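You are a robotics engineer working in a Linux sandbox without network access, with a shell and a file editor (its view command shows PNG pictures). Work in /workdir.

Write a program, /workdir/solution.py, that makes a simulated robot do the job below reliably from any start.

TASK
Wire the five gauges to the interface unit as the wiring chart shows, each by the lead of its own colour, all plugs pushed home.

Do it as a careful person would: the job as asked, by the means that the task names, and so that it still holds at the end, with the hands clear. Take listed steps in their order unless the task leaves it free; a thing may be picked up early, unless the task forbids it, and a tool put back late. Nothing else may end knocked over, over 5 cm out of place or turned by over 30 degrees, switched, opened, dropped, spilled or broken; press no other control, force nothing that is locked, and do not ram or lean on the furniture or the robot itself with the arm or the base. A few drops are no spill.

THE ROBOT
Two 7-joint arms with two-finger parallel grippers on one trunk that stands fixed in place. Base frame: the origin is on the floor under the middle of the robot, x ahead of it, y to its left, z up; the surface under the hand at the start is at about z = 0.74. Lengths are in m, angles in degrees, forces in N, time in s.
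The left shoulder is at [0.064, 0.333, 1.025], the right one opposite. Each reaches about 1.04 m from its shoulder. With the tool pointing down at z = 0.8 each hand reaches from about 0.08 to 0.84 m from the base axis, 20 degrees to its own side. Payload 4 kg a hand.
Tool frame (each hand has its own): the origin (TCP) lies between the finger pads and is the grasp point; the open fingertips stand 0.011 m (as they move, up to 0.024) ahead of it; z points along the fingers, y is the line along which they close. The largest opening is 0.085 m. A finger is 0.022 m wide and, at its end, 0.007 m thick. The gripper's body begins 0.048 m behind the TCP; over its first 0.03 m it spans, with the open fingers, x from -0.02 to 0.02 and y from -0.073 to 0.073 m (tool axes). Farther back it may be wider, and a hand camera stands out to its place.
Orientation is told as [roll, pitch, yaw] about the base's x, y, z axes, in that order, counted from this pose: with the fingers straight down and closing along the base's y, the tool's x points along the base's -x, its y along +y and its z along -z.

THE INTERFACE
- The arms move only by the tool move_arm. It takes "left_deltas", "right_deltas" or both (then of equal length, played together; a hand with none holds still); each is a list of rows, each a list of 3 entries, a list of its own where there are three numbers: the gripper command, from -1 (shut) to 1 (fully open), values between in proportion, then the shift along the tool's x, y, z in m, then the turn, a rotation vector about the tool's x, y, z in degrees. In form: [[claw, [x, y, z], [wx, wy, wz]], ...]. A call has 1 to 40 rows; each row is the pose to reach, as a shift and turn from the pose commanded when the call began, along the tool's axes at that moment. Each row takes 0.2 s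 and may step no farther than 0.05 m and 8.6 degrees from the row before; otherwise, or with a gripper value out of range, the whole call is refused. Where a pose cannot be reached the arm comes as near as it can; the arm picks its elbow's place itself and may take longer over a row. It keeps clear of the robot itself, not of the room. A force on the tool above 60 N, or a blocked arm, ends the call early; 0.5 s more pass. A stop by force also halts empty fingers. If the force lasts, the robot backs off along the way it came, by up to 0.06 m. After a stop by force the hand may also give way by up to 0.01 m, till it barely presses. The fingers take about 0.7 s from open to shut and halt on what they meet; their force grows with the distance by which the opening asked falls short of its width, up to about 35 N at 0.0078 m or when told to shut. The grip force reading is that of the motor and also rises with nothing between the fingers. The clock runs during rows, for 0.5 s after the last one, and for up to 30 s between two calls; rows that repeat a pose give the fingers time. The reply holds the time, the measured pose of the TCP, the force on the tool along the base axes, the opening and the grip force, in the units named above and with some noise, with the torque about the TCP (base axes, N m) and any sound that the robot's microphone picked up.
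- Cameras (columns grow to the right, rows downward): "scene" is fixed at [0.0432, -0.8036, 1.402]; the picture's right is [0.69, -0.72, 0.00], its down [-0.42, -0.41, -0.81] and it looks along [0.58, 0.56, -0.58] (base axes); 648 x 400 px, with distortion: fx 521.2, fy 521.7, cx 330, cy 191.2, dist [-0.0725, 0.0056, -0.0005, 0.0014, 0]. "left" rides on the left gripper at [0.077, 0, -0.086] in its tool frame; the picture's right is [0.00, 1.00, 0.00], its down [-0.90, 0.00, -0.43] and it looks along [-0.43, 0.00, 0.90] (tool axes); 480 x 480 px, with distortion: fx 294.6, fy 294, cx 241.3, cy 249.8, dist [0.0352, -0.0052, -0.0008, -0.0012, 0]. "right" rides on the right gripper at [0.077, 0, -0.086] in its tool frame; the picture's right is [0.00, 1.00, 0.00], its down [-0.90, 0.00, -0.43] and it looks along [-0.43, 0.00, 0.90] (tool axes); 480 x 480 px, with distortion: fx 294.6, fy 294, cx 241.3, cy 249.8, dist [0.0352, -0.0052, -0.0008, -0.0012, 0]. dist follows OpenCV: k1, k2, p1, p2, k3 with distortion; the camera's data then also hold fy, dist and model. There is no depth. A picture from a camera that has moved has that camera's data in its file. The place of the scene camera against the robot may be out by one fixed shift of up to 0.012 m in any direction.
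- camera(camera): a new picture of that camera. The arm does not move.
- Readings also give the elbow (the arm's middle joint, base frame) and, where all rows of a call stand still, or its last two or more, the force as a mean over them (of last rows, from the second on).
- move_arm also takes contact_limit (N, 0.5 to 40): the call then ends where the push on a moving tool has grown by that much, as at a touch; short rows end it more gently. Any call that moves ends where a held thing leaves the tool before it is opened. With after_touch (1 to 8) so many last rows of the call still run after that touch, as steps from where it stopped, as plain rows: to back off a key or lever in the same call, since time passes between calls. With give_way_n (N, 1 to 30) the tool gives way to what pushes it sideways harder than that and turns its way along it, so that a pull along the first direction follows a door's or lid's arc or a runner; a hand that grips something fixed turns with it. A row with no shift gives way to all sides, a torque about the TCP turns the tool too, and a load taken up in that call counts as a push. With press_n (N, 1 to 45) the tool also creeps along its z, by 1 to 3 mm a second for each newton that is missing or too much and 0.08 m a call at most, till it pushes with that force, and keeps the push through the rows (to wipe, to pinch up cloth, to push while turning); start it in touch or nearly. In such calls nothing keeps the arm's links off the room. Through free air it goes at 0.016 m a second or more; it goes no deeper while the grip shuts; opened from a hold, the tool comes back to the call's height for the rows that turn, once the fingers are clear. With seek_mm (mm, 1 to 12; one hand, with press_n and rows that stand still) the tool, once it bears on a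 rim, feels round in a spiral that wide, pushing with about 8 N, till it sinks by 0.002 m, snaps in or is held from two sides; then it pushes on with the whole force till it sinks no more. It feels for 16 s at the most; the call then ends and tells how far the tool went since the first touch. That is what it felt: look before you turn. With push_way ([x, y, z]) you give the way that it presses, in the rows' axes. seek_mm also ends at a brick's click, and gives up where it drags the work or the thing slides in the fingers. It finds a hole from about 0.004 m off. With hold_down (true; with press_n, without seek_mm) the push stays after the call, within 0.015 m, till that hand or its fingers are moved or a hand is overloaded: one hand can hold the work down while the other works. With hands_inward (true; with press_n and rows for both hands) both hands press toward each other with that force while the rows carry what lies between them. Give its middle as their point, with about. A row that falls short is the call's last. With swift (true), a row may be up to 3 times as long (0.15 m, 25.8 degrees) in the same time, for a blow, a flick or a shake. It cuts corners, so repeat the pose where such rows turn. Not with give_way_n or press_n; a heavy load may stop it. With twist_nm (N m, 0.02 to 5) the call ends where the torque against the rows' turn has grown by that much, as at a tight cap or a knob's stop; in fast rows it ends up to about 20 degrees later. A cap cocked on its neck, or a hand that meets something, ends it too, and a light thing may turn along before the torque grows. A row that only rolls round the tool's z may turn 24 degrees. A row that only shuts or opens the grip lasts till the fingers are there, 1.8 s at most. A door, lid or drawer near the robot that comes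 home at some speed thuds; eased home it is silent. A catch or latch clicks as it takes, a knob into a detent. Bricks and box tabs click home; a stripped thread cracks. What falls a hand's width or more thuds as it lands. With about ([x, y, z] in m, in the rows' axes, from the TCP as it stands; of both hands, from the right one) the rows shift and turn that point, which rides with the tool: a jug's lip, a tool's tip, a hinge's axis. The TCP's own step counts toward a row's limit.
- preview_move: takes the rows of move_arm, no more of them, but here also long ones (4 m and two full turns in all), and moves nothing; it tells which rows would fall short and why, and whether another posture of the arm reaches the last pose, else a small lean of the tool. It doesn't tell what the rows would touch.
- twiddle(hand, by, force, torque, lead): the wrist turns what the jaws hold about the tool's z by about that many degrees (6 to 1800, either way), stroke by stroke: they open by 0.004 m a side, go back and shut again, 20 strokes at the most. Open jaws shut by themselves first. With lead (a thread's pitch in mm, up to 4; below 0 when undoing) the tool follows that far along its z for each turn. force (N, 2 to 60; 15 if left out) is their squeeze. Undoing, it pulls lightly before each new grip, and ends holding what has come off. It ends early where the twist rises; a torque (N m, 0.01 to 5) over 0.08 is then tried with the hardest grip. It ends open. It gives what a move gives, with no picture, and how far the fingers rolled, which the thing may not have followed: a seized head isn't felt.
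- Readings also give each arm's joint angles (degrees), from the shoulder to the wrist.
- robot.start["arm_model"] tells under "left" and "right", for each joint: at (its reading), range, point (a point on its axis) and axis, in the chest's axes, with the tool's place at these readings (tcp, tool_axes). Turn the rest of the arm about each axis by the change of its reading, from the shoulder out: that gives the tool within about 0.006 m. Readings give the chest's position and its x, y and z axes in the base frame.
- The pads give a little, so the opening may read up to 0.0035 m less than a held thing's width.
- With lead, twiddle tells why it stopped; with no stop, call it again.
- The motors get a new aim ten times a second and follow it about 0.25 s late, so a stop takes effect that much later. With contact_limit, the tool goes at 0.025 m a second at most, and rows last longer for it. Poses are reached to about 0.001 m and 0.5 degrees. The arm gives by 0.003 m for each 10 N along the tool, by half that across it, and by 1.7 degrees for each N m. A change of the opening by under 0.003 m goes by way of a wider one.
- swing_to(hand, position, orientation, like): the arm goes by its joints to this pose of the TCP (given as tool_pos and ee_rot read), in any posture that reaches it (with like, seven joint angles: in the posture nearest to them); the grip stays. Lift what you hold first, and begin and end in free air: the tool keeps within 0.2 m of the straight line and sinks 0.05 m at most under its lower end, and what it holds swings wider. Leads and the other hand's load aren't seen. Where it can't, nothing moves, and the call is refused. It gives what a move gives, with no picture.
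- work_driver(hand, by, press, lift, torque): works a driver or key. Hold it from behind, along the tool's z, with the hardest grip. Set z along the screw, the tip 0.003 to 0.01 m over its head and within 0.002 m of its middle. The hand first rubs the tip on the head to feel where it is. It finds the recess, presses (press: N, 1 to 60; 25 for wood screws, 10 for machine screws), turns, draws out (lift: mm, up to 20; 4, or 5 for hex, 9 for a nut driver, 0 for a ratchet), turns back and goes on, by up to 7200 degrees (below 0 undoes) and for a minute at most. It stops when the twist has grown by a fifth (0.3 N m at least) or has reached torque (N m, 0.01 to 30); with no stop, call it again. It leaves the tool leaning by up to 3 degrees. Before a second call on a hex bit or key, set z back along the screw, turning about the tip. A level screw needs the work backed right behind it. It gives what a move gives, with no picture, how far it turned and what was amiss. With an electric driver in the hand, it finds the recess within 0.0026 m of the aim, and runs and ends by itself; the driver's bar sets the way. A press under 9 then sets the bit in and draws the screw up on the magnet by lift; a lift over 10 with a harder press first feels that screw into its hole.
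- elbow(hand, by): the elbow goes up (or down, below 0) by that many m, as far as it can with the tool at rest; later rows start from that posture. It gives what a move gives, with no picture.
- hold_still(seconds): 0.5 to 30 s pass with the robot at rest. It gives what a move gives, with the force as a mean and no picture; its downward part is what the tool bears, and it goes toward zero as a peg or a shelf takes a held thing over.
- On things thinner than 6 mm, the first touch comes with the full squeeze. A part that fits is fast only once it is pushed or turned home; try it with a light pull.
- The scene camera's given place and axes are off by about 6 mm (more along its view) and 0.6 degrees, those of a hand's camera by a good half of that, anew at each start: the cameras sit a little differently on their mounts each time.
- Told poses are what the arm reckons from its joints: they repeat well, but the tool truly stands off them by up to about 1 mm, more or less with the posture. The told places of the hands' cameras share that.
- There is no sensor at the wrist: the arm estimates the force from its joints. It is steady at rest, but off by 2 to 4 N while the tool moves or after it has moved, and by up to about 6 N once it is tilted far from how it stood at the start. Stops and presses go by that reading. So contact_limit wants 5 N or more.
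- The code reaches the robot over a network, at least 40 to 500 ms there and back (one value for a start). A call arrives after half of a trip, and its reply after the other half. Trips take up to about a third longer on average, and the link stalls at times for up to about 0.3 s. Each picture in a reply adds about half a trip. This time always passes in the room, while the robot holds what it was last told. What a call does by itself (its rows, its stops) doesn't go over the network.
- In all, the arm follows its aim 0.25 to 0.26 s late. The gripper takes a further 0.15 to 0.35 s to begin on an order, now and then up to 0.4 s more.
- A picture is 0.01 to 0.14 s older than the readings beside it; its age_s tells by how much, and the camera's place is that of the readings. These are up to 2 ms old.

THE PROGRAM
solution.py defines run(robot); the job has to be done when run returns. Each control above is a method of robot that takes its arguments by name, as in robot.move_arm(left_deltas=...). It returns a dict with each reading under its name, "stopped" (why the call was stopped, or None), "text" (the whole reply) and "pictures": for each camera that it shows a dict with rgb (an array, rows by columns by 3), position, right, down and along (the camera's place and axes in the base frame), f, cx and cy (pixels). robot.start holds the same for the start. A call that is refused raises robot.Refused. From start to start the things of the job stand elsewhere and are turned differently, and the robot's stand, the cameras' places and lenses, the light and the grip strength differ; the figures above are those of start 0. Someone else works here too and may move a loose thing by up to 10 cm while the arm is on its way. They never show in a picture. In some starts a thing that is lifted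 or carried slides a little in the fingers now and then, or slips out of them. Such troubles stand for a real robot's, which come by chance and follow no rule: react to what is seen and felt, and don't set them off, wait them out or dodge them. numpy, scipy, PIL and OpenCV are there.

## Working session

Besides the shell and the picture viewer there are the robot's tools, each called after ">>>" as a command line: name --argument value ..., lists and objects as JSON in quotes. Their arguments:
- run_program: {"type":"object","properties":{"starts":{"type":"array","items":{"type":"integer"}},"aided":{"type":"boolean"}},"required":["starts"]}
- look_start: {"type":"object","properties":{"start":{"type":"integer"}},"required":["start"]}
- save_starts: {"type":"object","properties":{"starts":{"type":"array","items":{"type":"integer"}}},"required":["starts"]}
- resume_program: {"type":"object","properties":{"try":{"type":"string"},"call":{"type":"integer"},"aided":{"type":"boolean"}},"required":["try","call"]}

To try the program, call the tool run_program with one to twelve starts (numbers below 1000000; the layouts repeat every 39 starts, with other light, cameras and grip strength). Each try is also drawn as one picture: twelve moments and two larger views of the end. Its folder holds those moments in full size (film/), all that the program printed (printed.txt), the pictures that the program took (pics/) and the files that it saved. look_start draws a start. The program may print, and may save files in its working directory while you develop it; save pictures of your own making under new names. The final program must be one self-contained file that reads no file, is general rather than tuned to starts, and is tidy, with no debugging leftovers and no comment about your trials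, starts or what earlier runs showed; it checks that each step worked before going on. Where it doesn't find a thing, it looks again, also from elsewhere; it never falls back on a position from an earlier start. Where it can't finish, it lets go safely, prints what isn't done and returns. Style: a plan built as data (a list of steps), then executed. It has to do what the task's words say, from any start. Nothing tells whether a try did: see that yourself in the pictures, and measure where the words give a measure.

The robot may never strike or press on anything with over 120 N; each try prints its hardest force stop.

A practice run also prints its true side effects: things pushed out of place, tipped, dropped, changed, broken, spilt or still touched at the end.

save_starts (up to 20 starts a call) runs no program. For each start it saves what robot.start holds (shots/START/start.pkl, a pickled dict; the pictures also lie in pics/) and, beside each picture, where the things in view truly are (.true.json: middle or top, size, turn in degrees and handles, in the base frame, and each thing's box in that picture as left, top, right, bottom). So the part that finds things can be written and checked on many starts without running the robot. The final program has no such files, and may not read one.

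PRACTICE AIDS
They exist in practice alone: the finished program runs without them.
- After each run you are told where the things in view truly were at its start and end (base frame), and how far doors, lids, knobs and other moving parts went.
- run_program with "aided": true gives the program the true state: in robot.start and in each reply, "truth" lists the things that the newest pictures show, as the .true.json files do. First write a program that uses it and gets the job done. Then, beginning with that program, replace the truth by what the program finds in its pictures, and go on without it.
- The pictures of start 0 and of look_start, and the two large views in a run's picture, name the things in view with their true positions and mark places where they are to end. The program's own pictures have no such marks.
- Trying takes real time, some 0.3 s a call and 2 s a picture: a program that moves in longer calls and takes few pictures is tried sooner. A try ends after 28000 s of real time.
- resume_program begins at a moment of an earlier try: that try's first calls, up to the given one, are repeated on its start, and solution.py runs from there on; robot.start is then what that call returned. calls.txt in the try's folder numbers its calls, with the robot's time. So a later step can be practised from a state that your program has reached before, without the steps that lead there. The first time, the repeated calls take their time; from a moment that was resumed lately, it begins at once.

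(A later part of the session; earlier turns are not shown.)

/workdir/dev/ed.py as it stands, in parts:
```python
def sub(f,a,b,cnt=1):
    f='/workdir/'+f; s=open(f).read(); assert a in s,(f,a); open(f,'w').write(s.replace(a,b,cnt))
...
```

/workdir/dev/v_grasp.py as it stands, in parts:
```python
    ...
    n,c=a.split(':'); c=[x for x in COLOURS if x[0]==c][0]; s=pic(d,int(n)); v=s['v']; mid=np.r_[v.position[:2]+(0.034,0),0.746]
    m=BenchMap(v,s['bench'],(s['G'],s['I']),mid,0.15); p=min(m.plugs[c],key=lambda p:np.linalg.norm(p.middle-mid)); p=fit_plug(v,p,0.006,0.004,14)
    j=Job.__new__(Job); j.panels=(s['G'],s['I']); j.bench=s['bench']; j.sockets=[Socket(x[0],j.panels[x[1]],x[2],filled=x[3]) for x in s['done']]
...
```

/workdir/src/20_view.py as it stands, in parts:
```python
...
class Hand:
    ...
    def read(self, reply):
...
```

```bash
cd /workdir && cat src/50_plug.py dev/wrap.py dev/ld.py dev/story.py dev/show.py dev/ed.py mk.sh; ls runs
```

```text
# ---------------------------------------------------------------- plugs

@dataclass
class Plug:
    colour: str
    middle: np.ndarray
    yaw: float
    pitch: float = 0.0
    score: float = 0.0

    @property
    def axis(self):
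        return bearing(self.yaw, self.pitch)

    def apart(self, other):
        return np.linalg.norm(self.middle - other.middle)


def patch(along, across, yaw):
    """Level offsets of a grid of points laid along a heading, or along each of several."""
    along, across = (grid.reshape(-1, 1) for grid in np.meshgrid(along, across))
    yaw = np.asarray(yaw, float)[..., None]
    return along * bearing(yaw) + across * bearing(yaw + 90)


class BenchMap:
    """What one picture shows on the bench before the boxes, as layers with a cell for each millimetre."""

    def __init__(self, view, bench, panels, middle, reach):
        self.view = view
        steps = np.arange(-reach, reach, 0.001)
        self.origin = np.array([middle[0] - reach, middle[1] - reach, bench + BODY_RADIUS])
        self.points = np.stack(np.meshgrid(middle[0] + steps, middle[1] + steps, self.origin[2:],
                                           indexing="ij"), -1)[:, :, 0]
        rgb = view.clear_at(self.points)
        on_bench = self.points + (self.points - view.position) * BODY_RADIUS / (view.position[2] - self.origin[2])
        self.seen = np.isfinite(rgb[..., 0]) & ~np.any([panel.hides(on_bench, view.position) for panel in panels], 0)
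        nearest_seen = ndimage.distance_transform_edt(~self.seen, return_distances=False, return_indices=True)
        rgb = np.nan_to_num(rgb[tuple(nearest_seen)]).clip(1, 255)
        ground = cv2.medianBlur(rgb.astype(np.uint8), 71).astype(np.float32)
        for _ in range(2):
            light = (rgb / ground).mean(-1)
            bare = self.seen & (hue_misfit(rgb / ground, "white") < 0.04) & (light > 0.7) & (light < 1.15)
            weight = bare[..., None] * np.ones(3, np.float32)
            ground = (cv2.blur(rgb * weight, (45, 45)) + 0.01 * ground) / (cv2.blur(weight, (45, 45)) + 0.01)
        balanced = rgb / ground
        misfits = np.array([hue_misfit(balanced, name) for name in COLOURS])
        nearest, lit = misfits.argmin(0), self.seen & (balanced.max(-1) > 0.45)
        self.layers = {name: (nearest == number) & lit for number, name in enumerate(COLOURS)}
        headroom = np.clip(255 - ground.min(-1), 20, 0.55 * ground.min(-1))
        self.layers["white"] &= rgb.min(-1) - ground.min(-1) > 0.4 * headroom
        self.layers["lead"] = np.any(list(self.layers.values()), 0)
        self.layers["dark"] = self.seen & (balanced.max(-1) < 0.65) & ~self.layers["lead"]
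        self.layers["seen"] = self.seen
        self.plugs = {colour: self.find_plugs(colour) for colour in COLOURS}

    def share(self, layer, points):
        """The share of each set of points that lies in a layer."""
        cells = np.rint((points[..., :2] - self.origin[:2]) / 0.001).astype(int)
        inside = np.all((cells >= 0) & (cells < len(self.seen)), -1)
        cells = cells * inside[..., None]
        return (self.layers[layer][cells[..., 0], cells[..., 1]] * inside).mean(-1)

    def find_plugs(self, colour):
        """Plugs lying here, perhaps under other leads: a coloured body, a dark boot and a cable in one line."""
        own, covered = self.layers[colour], self.layers["lead"] & ~self.layers[colour]
        self.layers["body"] = own + 0.7 * covered
        self.layers["boot"] = self.layers["dark"] + 0.5 * covered + 0.2 * own
        thick = cv2.blur(own.astype(np.float32), (13, 13)) > 0.35
        booted = cv2.dilate(cv2.erode(self.layers["dark"].astype(np.uint8), np.ones((2, 2))), np.ones((41, 41)))
        solid = cv2.blur(self.layers["lead"].astype(np.float32), (11, 11)) > 0.8
        places = self.points[::2, ::2][(thick & solid & (booted > 0))[::2, ::2]]
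        yaws = np.arange(-180, 180, 6)

        def share(layer, along, across):
            return np.array([self.share(layer, places[:, None] + patch(along, across, yaw) / 1000) for yaw in yaws])

        body = share("body", np.linspace(-12, 12, 7), (-5, 0, 5))
        body *= np.minimum(share(colour, np.linspace(-12, 12, 7), (-5, 0, 5)) / 0.5, 1)
        boot = share("boot", (-21, -19, -17), (-2, 0, 2))
        cable = np.max([share("body", (-36, -32, -28), side) for side in (-1.5, 0, 1.5)], 0)
        spill = share(colour, (-10, 0, 10), (-10, 10)) + share(colour, (-20, 20), (-6, 6))
        score = body * (0.3 + 0.5 * boot + 0.2 * cable) - 0.15 * spill
        found = []
        for cell in np.argsort(-score.max(0)):
            best = score[:, cell].argmax()
            if score[best, cell] > 0.5 and all(np.linalg.norm(places[cell] - plug.middle) > 0.013 for plug in found):
                found.append(Plug(colour, places[cell], float(yaws[best]), score=score[best, cell]))
        for plug in found:
            cable = self.cable(plug)[:14]
            plug.score *= 0.4 + 0.6 * (self.share("body", cable) + 0.07) / (self.share("seen", cable) + 0.1)
        return sorted((plug for plug in found if plug.score > 0.52), key=lambda plug: -plug.score)

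    def cable(self, plug):
        """Points along a plug's own cable from the boot on, 4 mm apart."""
        points, yaw = [plug.middle + BOOT_END * plug.axis], plug.yaw + 180
        turns = np.arange(-24, 25, 4)
        for _ in range(30):
            ahead = points[-1] + patch(np.linspace(0.002, 0.014, 7), (-0.0015, 0, 0.0015), yaw + turns)
            yaw += turns[(self.share(plug.colour, ahead) - 0.004 * np.abs(turns)).argmax()]
            points.append(points[-1] + 0.004 * bearing(yaw))
        return np.array(points)

    def stroke(self, points, radius):
        """The cells within a radius of a line through points."""
        cells = np.rint((np.array(points) - self.origin)[:, 1::-1] / 0.001).astype(np.int32)
        return cv2.polylines(np.zeros(self.seen.shape, np.uint8), [cells], False, 1, round(2000 * radius)) > 0

    def clutter(self, plug):
        """About how many cables of other leads pass near a plug."""
        near = plug.middle + patch(np.arange(-0.03, 0.04, 0.002), np.arange(-0.03, 0.031, 0.002), plug.yaw)
        return 14 * (self.share("lead", near) - self.share(plug.colour, near))

    def mark_others(self, plug, cable):
        """Make the layer "others" of all leads but this plug and the beginning of its cable."""
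        body = self.stroke([plug.middle - 0.011 * plug.axis, plug.middle + 0.012 * plug.axis], BODY_RADIUS + 0.002)
        pin = self.stroke([plug.middle, plug.middle + PIN_TIP * plug.axis], 0.004)
        own = (body | self.stroke(cable, CABLE_RADIUS + 0.0015)) & self.layers[plug.colour] | pin & self.layers["white"]
        self.layers["others"] = ndimage.binary_opening(self.layers["lead"] & ~own, np.ones((2, 2)))


def outline(view, middles, axes):
    """Pixels on the edges of plugs seen from behind, their outward normals, and which edges are the boot's."""
    middles, axes = middles[:, None], axes[:, None]
    eye = view.position - middles
    near = unit(eye - axes * (eye * axes).sum(-1, keepdims=True))
    side = np.cross(axes, near)
    edges = [  # from and to, as (along, radius, angle from the side that faces the camera)
        (False, (-0.012, BODY_RADIUS, 87), (0.012, BODY_RADIUS, 87), 10),
        (False, (0.012, BODY_RADIUS, -87), (-0.012, BODY_RADIUS, -87), 10),
        (False, (BODY_HALF, BODY_RADIUS, 65), (BODY_HALF, BODY_RADIUS, -65), 12),
        (False, (-BODY_HALF, BODY_RADIUS, 135), (-BODY_HALF, BODY_RADIUS, 110), 3),
        (False, (-BODY_HALF, BODY_RADIUS, -110), (-BODY_HALF, BODY_RADIUS, -135), 3),
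        (True, (BOOT_END, BOOT_END_RADIUS, 85), (-BODY_HALF, BOOT_RADIUS, 85), 6),
        (True, (-BODY_HALF, BOOT_RADIUS, 70), (-BODY_HALF, BOOT_RADIUS, -70), 10),
        (True, (-BODY_HALF, BOOT_RADIUS, -85), (BOOT_END, BOOT_END_RADIUS, -85), 6),
        (True, (BOOT_END, CABLE_RADIUS, -50), (BOOT_END, CABLE_RADIUS, 50), 4),
    ]
    pixels, normals, on_boot = [], [], []
    for boot, begin, end, count in edges:
        along, radius, angle = np.linspace(begin, end, count).T[..., None]
        angle = np.radians(angle)
        line = view.project(middles + along * axes + radius * (np.cos(angle) * near + np.sin(angle) * side))
        pixels.append(line)
        normals.append(unit(np.gradient(line, axis=1))[..., ::-1] * (-1, 1))
        on_boot += [boot] * count
    return np.hstack(pixels), np.hstack(normals), np.array(on_boot)


def fit_plug(view, plug, along, across, yaw=0, pitch=0):
    """Shift a plug level and turn it, by at most these amounts, till its outline lies on the picture's edges."""
    def rate(poses, blur):
        pixels, normals, on_boot = outline(view, poses[:, :3], bearing(poses[:, 3], poses[:, 4]))
        step = view.edge(pixels, blur * normals)
        strength = np.where(on_boot, step.max(-1).clip(0), np.abs(step).max(-1))
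        return (strength / (strength + 0.4)).mean(1)

    freedoms = [(*along * bearing(plug.yaw), 0, 0), (*across * bearing(plug.yaw + 90), 0, 0),
                (0, 0, 0, yaw, 0), (0, 0, 0, 0, pitch)]
    pose, score = best_fit(rate, [*plug.middle, plug.yaw, plug.pitch], list(filter(any, freedoms)))
    return Plug(plug.colour, pose[:3], wrap(pose[3]), pose[4], score)


def slide_in_sight(view, point, normal, anchor):
    """Where the line of sight through a point meets the plane through `anchor`."""
    ray = point - view.position
    return point + ray * ((anchor - point) @ normal) / (ray @ normal)




# ======== dev wrapper
import builtins as _bi, pickle as _pk, sys as _sys, traceback as _tb
_run=run; LIMIT=1100
def run(robot):
    np.set_printoptions(precision=4,suppress=True,linewidth=250,legacy='1.25')
    L=open('log.txt','w'); st=dict(n=0,pic=0,t=0,job=None)
    def log(*a): _bi.print(*a,file=L,flush=True)
    def caller():
        f=_sys._getframe(2); names=[]
        while f:
            if isinstance(f.f_locals.get('self'),Job) and f.f_code.co_name!='w': names.append(f.f_code.co_name)
            f=f.f_back
        return names[0] if names else '?'
    class Proxy:
        start=robot.start; Refused=robot.Refused
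        def __getattr__(s,name):
            fn=getattr(robot,name)
            def call(**k):
                assert st['t']<LIMIT,'DEV TIME LIMIT'
                r=fn(**k); st['n']+=1; who=caller()
                if name=='camera':
                    j=st['job']; pic=dict(r['pictures'][k['camera']]); rgb=pic.pop('rgb')
                    pic['png']=cv2.imencode('.png',np.asarray(rgb))[1]
                    _pk.dump(dict(pic=pic,truth=r.get('truth'),mount=j.hand.mount_error,bench=j.bench,panels=[(p.middle,p.yaw) for p in j.panels],held=j.load and (j.load.socket.colour,j.load.middle,j.load.axis),
                        pose=(j.hand.position,j.hand.axes),done=[(x.colour,j.panels.index(x.panel),x.index,x.filled) for x in j.sockets]),open('p%03d_%s.pkl'%(st['pic'],who),'wb'))
                    log('#%d PIC %d %s'%(st['n'],st['pic'],who),r.get('heard') or ''); st['pic']+=1
                    for t in r.get('truth') or []:
                        d=np.array(t.get('centre',[0,0,0]))-j.hand.position
                        if t['name'].endswith('plug') and np.linalg.norm(d[:2])<0.025 and d[2]>-0.12: log('      TRUE',t['name'],t['centre'],t['yaw']+90,t['tilt'],'in hand',(j.hand.axes.T@d*1e3).round(1))
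                else:
                    st['t']=r.get('time')
                    log('#%d %s t=%s'%(st['n'],who,r.get('time')),r['right_tool_pos'],r['right_ee_rot'],'F',r['right_wrist_force'],'o',r['right_opening'],(r['stopped'] or '')[:110],r.get('heard') or '','J',*np.rint(r['right_joint angles']).astype(int))
                return r
            return call
    def spy(owner,name,show=lambda a,r:r):
        f=owner[name] if isinstance(owner,dict) else getattr(owner,name)
        def w(*a,**k):
            if name in ('take','press','search'): log('==',name,repr(a[1]))
            try: r=f(*a,**k)
            except Setback as e: log('  !!',name,e); raise
            if not (r is None and name not in shows) and not (name in ('fit_plug','size_up') and 'review' in [x.name for x in _tb.extract_stack()]): log('  >',name,show(a,r))
            return r
        w.__name__=name
        if isinstance(owner,dict): owner[name]=w
        else: setattr(owner,name,w)
    Plug.__repr__=lambda p:'%s%s y%.1f p%.1f s%.2f'%(p.colour,p.middle,p.yaw,p.pitch,p.score)
    Socket.__repr__=lambda s:s.colour[0]+s.panel.name[0].upper()
    Grasp.__repr__=lambda g:'GRASP%s y%.0f w%.3f e%s body%d rev%d c%.2f'%(g.position,g.yaw,g.width,(np.array(g.entry)*1e3).round(),g.on_body,g.reverse,g.cost)
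    g=globals()
    for n in ('fit_plug','check_panel','read_chart','free_place','plan_grasp','follow_panel'): spy(g,n)
    spy(g,'finger_sighting',lambda a,r:r[2])
    init=Job.__init__
    def ini(s,r): st['job']=s; init(s,r)
    Job.__init__=ini
    shows=dict(calibrate=lambda a,r:(round(r,2),a[0].hand.mount_error,[(p.middle,round(p.yaw,1)) for p in a[0].panels],round(a[0].bench,4)),
      survey=lambda a,r:[(s,s.plug.middle[:2].round(3),round(s.plug.yaw),round(s.clutter,1)) for s in a[0].sockets if s.plug], plan=lambda a,r:[x.subjects[0] if x.action=='take' else x.action for x in r if x.action not in ('carry','insert','review')], sight_load=lambda a,r:((a[0].load.middle*1e3).round(1),round(np.degrees(np.arcsin(a[0].load.axis[2])),1)),
      inspect=lambda a,r:([(s,round(s.out*1e3,1)) for s in a[0].sockets if s.filled and s.panel is a[1]],a[1].middle,round(a[1].yaw,1),a[0].hand.snaps,a[0].hand.pops))
    for n in ('calibrate','survey','sight_load','plan','size_up','push','set_aside','take','carry','insert','press','search','review','inspect'):
        if hasattr(Job,n): spy(Job,n,shows.get(n,lambda a,r:r))
    import builtins; notes=[]
    g['print']=lambda *a: (notes.append(' '.join(repr(x) if isinstance(x,Socket) else str(x) for x in a)),log('PRINT',*a))
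    try: _run(Proxy())
    except Exception: log(_tb.format_exc()); _bi.print(_tb.format_exc()[-60:])
    j=st['job']; builtins.print('t',st['t'],'pics',st['pic'],'filled',sum(s.filled for s in j.sockets),'snaps',j.hand.snaps,'pops',j.hand.pops,'setbacks',len(notes),*[n for n in notes if 'Not done' in n])
import glob,pickle,json,sys,time
src=''.join(open(f).read() for f in sorted(glob.glob('/workdir/src/*.py')))
exec(compile(src,'SRC','exec'))
from PIL import Image
np.set_printoptions(precision=4,suppress=True,linewidth=200)
def load(d):
    s=pickle.load(open(d+'/setup.pkl','rb'))
    G=Panel('gauge frame',0.055,0.0121,False,0.28,((0,0.062),(0.03,0.16)),*s['G']); I=Panel('interface unit',0.041,0.011,True,0.212,((0,0.072),),*s['I'])
    return [View(p,s['mount']) for p in s['pics']],G,I
def mont(ims,cols,out='/workdir/v/m.png',scale=1,labels=None):
    ims=[np.ascontiguousarray(np.clip(np.nan_to_num(i),0,255).astype(np.uint8)) for i in ims]
    ims=[np.dstack([i]*3) if i.ndim==2 else i for i in ims]
    if scale!=1: ims=[cv2.resize(i,None,fx=scale,fy=scale,interpolation=cv2.INTER_CUBIC if scale>1 else cv2.INTER_AREA) for i in ims]
    if labels:
        for i,l in zip(ims,labels): cv2.putText(i,str(l),(3,14),0,0.5,(255,0,255),1)
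    h=max(i.shape[0] for i in ims)+2;w=max(i.shape[1] for i in ims)+2
    rows=(len(ims)+cols-1)//cols
    M=np.zeros((rows*h,cols*w,3),np.uint8)
    for k,i in enumerate(ims): M[k//cols*h:k//cols*h+i.shape[0],k%cols*w:k%cols*w+i.shape[1]]=i
    Image.fromarray(M).save(out)
SETUPS=sorted(glob.glob('/workdir/runs/008_start*'),key=lambda d:int(d.split('start')[1]))
def truth_start(n):
    out=[]
    for f in glob.glob('/workdir/shots/%d/pics/*.true.json'%n):
        for t in json.load(open(f))['things']:
            if t['name'].endswith('plug') and not any(t['name']==o['name'] and t['centre']==o['centre'] for o in out): out.append(t)
    return out
PAL=dict(red=(255,0,0),green=(0,200,0),blue=(40,80,255),yellow=(255,220,0),white=(255,255,255),dark=(0,0,0))
def draw_map(m,plugs=()):
    im=np.where(m.seen[...,None],110,60)*np.ones(3); im=im.astype(np.uint8)
    for k,c in PAL.items(): im[m.layers[k]]=c
    for p in plugs:
        a=((p.middle-m.origin)[:2]*1000)[::-1]; b=a+p.axis[:2][::-1]*25
        cv2.line(im,tuple(np.rint(a).astype(int).tolist()),tuple(np.rint(b).astype(int).tolist()),(255,0,255),1)
    return im[::-1,::-1]
def draw_fit(v,p,half=50,sc=4):
    px,nr,b=outline(v,p.middle[None],p.axis[None]); c=np.rint(px[0].mean(0)).astype(int)
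    g=np.arange(-half,half,1/sc); im=np.nan_to_num(v.at_pixels(np.dstack(np.meshgrid(g+c[0],g+c[1])))).astype(np.uint8)
    for q,n in zip(px[0],nr[0]):
        a=(q-c+half)*sc; cv2.line(im,tuple(np.rint(a).astype(int).tolist()),tuple(np.rint(a+n*3).astype(int).tolist()),(255,0,255),1)
    return im
def pic(d,n):
    f=glob.glob('/workdir/runs/%s/p%03d_*.pkl'%(d,n))[0]; s=pickle.load(open(f,'rb'))
    s['pic']['rgb']=cv2.imdecode(s['pic']['png'],1); s['name']=f.split('/')[-1][1:-4]
    s['v']=View(s['pic'],s['mount'])
    s['G']=Panel('gauge frame',0.055,0.0121,False,0.28,((0,0.062),(0.03,0.16)),*s['panels'][0]); s['I']=Panel('interface unit',0.041,0.011,True,0.212,((0,0.072),),*s['panels'][1])
    return s
import re,sys,glob
# story.py RUN [first last] : one line per take
for f in sorted(glob.glob('/workdir/runs/%s/log.txt'%sys.argv[1])):
    out=[f.split('/')[-2]]; 
    for l in open(f):
        l=l.rstrip()
        if l.startswith('=='): out.append(l[3:].replace('take ',''))
        elif re.match(r'#\d+ PIC \d+ map_closely',l): out[-1]+=' %s p%s'%(l.split()[0],l.split()[2])
        elif '> plan_grasp' in l:
            m=re.search(r'y(\S+) w\S+ e\[(.*?)\] body(\d) rev(\d) c([\d.]+)',l); e=[int(float(x)) for x in m[2].split()]
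            out[-1]+=' y%s c%.1f%s%s%s'%(m[1],float(m[5]),' e%s'%e if any(e) else '',' CABLE'*(m[3]=='0'),' REV'*(m[4]=='1'))
        elif '!!' in l: out[-1]+=' !'+' '.join(l.split()[2:]).replace('the ','')[:34]
        elif '> push' in l: out[-1]+=' ok' if 'True' in l else ' MISS'
        elif '> free_place' in l: out[-1]+=' aside'
        elif '> follow_panel' in l and float(l.split()[-1])>0.002: out[-1]+=' BOX%.0f'%(1e3*float(l.split()[-1]))
        elif l.startswith('#'):
            if 'pop' in l: out[-1]+=' POP%d(%s %s)'%(l.count('pop'),*l.split()[:2])
            elif 'thud' in l: out[-1]+=' THUD(%s %s)'%tuple(l.split()[:2])
            if 'stopped' in l and 'feel_bench' not in l: out[-1]+=' stop(%s %s)'%tuple(l.split()[:2])
        elif 'Traceback' in l: out[-1]+=' CRASH'
    if len(sys.argv)>3: out=out[int(sys.argv[2]):int(sys.argv[3])]
    s=''
    for o in out:
        m=re.fullmatch(r'(\w\w) #\d+ p\d+ y\S+ c(\S+)( e\[.*\])? ok',o)
        s+=(' '+m[1]+('(%s)'%m[2] if float(m[2])>0.5 else '')) if m else '\n  '+o+' |'
    print(s.strip())
exec(open('/workdir/dev/ld.py').read())
# usage: show.py cols scale run n n n run n n ...   (n followed by c = crop at fingers)
ims=[];lab=[]
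for a in sys.argv[3:]:
    if 'start' in a: d=a; continue
    s=pic(d,int(a.rstrip('c'))); im=s['v'].rgb
    if a.endswith('c'): im=cv2.resize(im[215:375,165:325],None,fx=3,fy=3,interpolation=cv2.INTER_CUBIC)
    ims.append(im[::-1,::-1]); lab.append(d.split('start')[1]+':'+s['name'])
mont(ims,int(sys.argv[1]),scale=float(sys.argv[2]),labels=lab)
def sub(f,a,b,cnt=1):
    f='/workdir/'+f; s=open(f).read(); assert a in s,(f,a); open(f,'w').write(s.replace(a,b,cnt))
def cut(f,a,b,new):
    f='/workdir/'+f; s=open(f).read(); i=s.index(a); j=s.index(b,i) if b else len(s); open(f,'w').write(s[:i]+new+s[j:])
#!/bin/bash
cd /workdir; if [ "$1" = final ]; then cat src/*.py > solution.py; else cat src/*.py dev/wrap.py > solution.py; fi; python3 -m py_compile solution.py && wc -l solution.py
002_start1
004_start0
005_start0
006_start1
007_start30
008_start0
008_start11
008_start12
008_start17
008_start24
008_start25
008_start3
008_start30
008_start32
008_start33
008_start7
008_start8
009_start0
009_start3
009_start8
010_start0
011_start0
012_start0
012_start12
012_start25
012_start3
012_start32
012_start8
013_start0
013_start25
013_start3
013_start32
014_start0
015_start14
015_start25
015_start3
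015_start32
015_start5
015_start9
```

```bash
cd /workdir && python3 - <<'E'
exec(open('dev/ed.py').read())
sub('dev/v_grasp.py',"; p=min(m.plugs[c]","\n    if not m.plugs[c]: print('none',a,s['name']); continue\n    p=min(m.plugs[c]")
E
python3 dev/v_grasp.py 015_start32 108:g 69:b 96:y 133:g 015_start25 93:r 015_start3 106:r 012_start25 63:g 012_start0 69:g 015_start9 117:w; python3 dev/story.py '015*'
```

```text
none 133:g 133_map_closely
none 117:w 117_map_closely
0.07922959327697754
015_start14 |
  gG #39 p15 ok |
  gI #66 p23 ok |
  rI #93 p31 ok |
  yG #120 p39 ok |
  wI #147 p47 ok |
  wG #174 p55 ok |
  rG #201 p63 ok |
  bG #228 p71 ok |
  bI #255 p79 ok |
  yI #282 p87 ok |
015_start25 |
  wG #39 p15 ok |
  bI #66 p23 ok |
  yG #93 p31 ok |
  yI #120 p39 ok |
  rG #147 p47 ok |
  gG #175 p55 ok |
  gI #202 p63 ok |
  bG #235 p74 ok |
  wI #272 p85 ok |
  rI #299 p93 !plug has to be laid down and taken aside |
  rI #326 p101 !plug has to be laid down and taken aside |
  rI #347 p108 ok |
015_start3 |
  gI #47 p18 ok |
  gG #80 p29 ok |
  wI #113 p40 ok |
  wG #150 p51 ok |
  rI #187 p62 ok |
  yG #220 p73 ok |
  yI #257 p84 ok |
  bI #295 p95 ok |
  rG #327 p106 !plug has to be laid down and taken aside |
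  rG #352 p114 !plug has to be laid down and taken aside |
  rG #377 p122 ok |
  search bG #410 p133 #413 p134 #416 p135 #419 p136 |
  bG #422 p137 ok |
015_start32 |
  yI #39 p15 aside |
  rG #60 p22 ok |
  gG #91 p30 ok |
  yG #122 p38 !plug has to be laid down and taken aside |
  yG #143 p45 ok |
  rI #170 p53 ok |
  wG #201 p61 ok |
  bG #228 p69 stop(#235 close_on) ok |
  bI #259 p77 ok |
  wI #285 p85 ok |
  yI #318 p96 ok |
  press bG ok |
  gI #370 p108 stop(#377 close_on) !fingers closed on something else |
  gI #394 p116 stop(#401 close_on) !fingers closed on nothing BOX5 |
  gI #420 p125 stop(#427 close_on) !fingers closed on nothing |
  gI #444 p133 stop(#451 close_on) !fingers closed on nothing |
  press rI ok BOX2 |
  gI #489 p145 stop(#496 close_on) !fingers closed on nothing |
  gI #515 p154 !plug has to be laid down and taken aside POP1(#521 set_aside) |
  gG #534 p159 ok |
  gI #565 p167 CRASH |
015_start5 |
  gG #39 p15 ok |
  gI #66 p23 ok |
  rI #93 p31 ok |
  bG #124 p39 ok |
  bI #151 p47 ok |
  wI #178 p55 ok |
  wG #205 p63 ok |
  yG #232 p71 ok |
  yI #259 p79 ok |
  rG #286 p87 ok |
015_start9 |
  gG #47 p18 ok |
  gI #80 p29 ok |
  bI #113 p40 ok |
  rI #146 p51 ok |
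  wG #178 p62 ok |
  yG #211 p73 ok |
  bG #244 p84 ok |
  yI #277 p95 ok |
  rG #310 p106 ok |
  wI #347 p117 ok |
```

View /workdir/v/m.png

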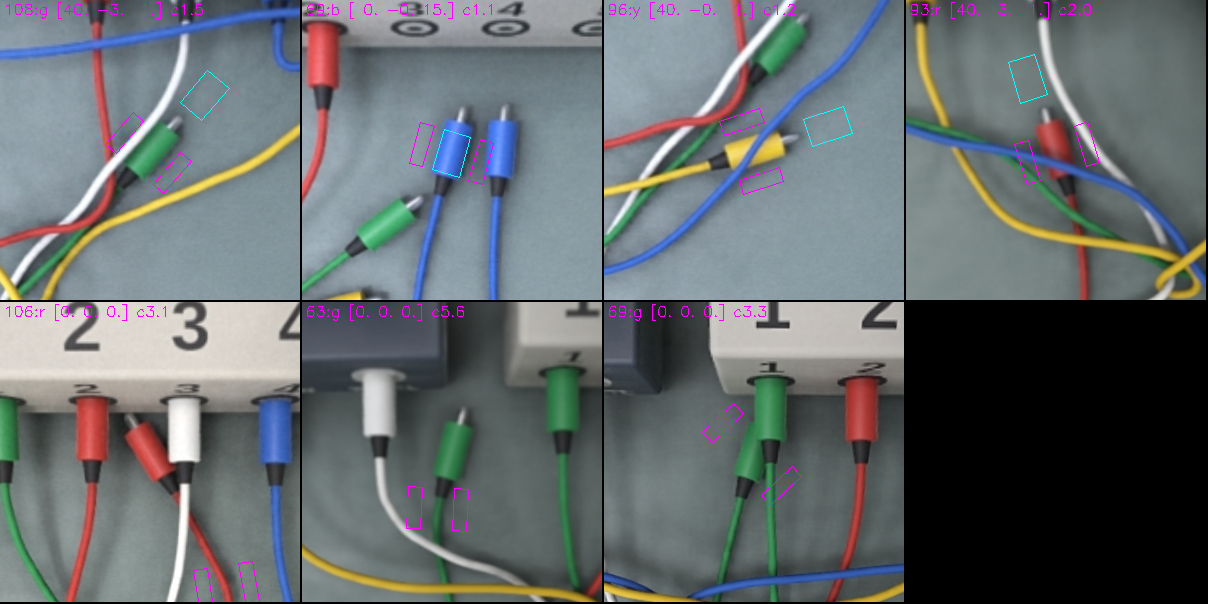

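```bash
cd /workdir && python3 dev/show.py 2 1.2 015_start32 133 015_start9 117 && ./mk.sh
```

```text
1423 solution.py
```

View /workdir/v/m.png

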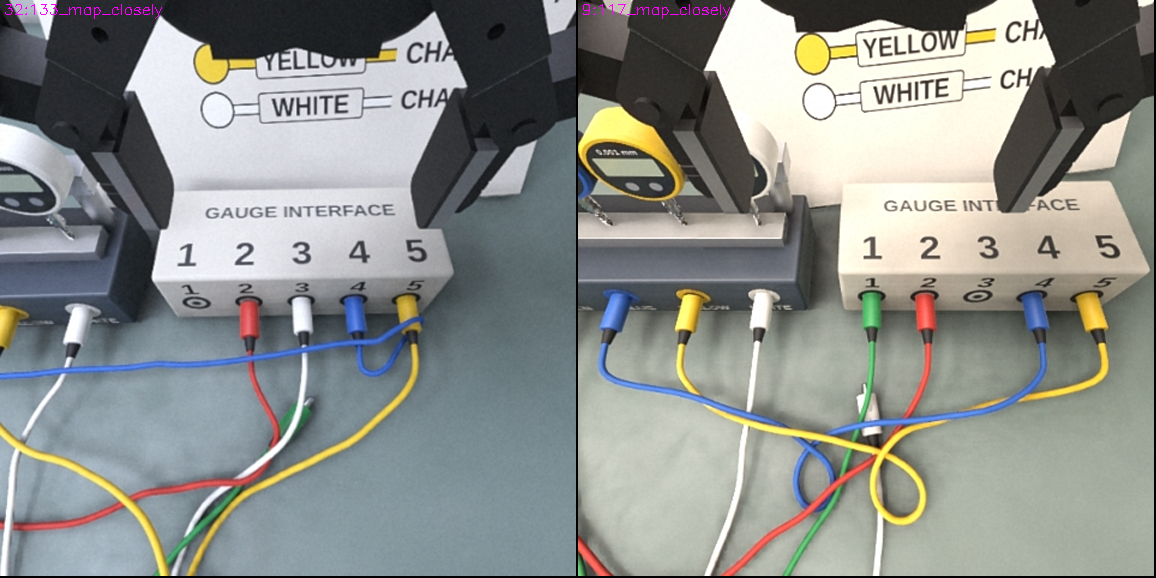

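>>> run_program --starts '[32]' --aided true

```text
start 32: the program ran to its end; ended at 553 s after 346 calls; force stops 0; side effects: none; picture: runs/016_start32/film.png
truly, at the start (base frame, m): yellow lead middle [0.404, -0.189, 0.743]; yellow plug middle [0.507, -0.093, 0.747], turned -58.0 degrees; yellow plug middle [0.535, -0.137, 0.747], turned -58.0 degrees; red lead middle [0.327, -0.306, 0.742]; red plug middle [0.467, -0.293, 0.747], turned -95.0 degrees; red plug middle [0.463, -0.344, 0.747], turned -95.0 degrees; white lead middle [0.4, -0.36, 0.743]; white plug middle [0.532, -0.343, 0.747], turned -82.0 degrees; white plug middle [0.54, -0.394, 0.747], turned -82.0 degrees; green lead middle [0.391, -0.442, 0.743]; green plug middle [0.531, -0.431, 0.747], turned -96.0 degrees; green plug middle [0.526, -0.482, 0.747], turned -96.0 degrees; blue lead middle [0.424, -0.532, 0.743]; blue plug middle [0.564, -0.517, 0.747], turned -94.0 degrees; blue plug middle [0.56, -0.569, 0.747], turned -94.0 degrees; white lamp module middle [0.579, 0.035, 0.75], turned 90.0 degrees
truly, at the end (base frame, m): yellow lead middle [0.505, -0.424, 0.76]; yellow plug middle [0.589, -0.277, 0.774], turned -87.0 degrees; yellow plug middle [0.605, -0.574, 0.774], turned -96.0 degrees; red lead middle [0.498, -0.3, 0.756]; red plug middle [0.584, -0.112, 0.774], turned -87.0 degrees; red plug middle [0.615, -0.452, 0.773], turned -94.0 degrees; white lead middle [0.485, -0.369, 0.755]; white plug middle [0.59, -0.332, 0.774], turned -88.0 degrees; white plug middle [0.611, -0.493, 0.774], turned -96.0 degrees; green lead middle [0.478, -0.302, 0.754]; green plug middle [0.585, -0.167, 0.774], turned -88.0 degrees; green plug middle [0.618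, -0.412, 0.774], turned -94.0 degrees; blue lead middle [0.486, -0.369, 0.756]; blue plug middle [0.587, -0.221, 0.774], turned -89.0 degrees; blue plug middle [0.609, -0.534, 0.774], turned -95.0 degrees; gauge frame middle [0.643, -0.22, 0.819], turned -88.0 degrees
t 552.6 pics 99 filled 10 snaps 10 pops 0 setbacks 0
```

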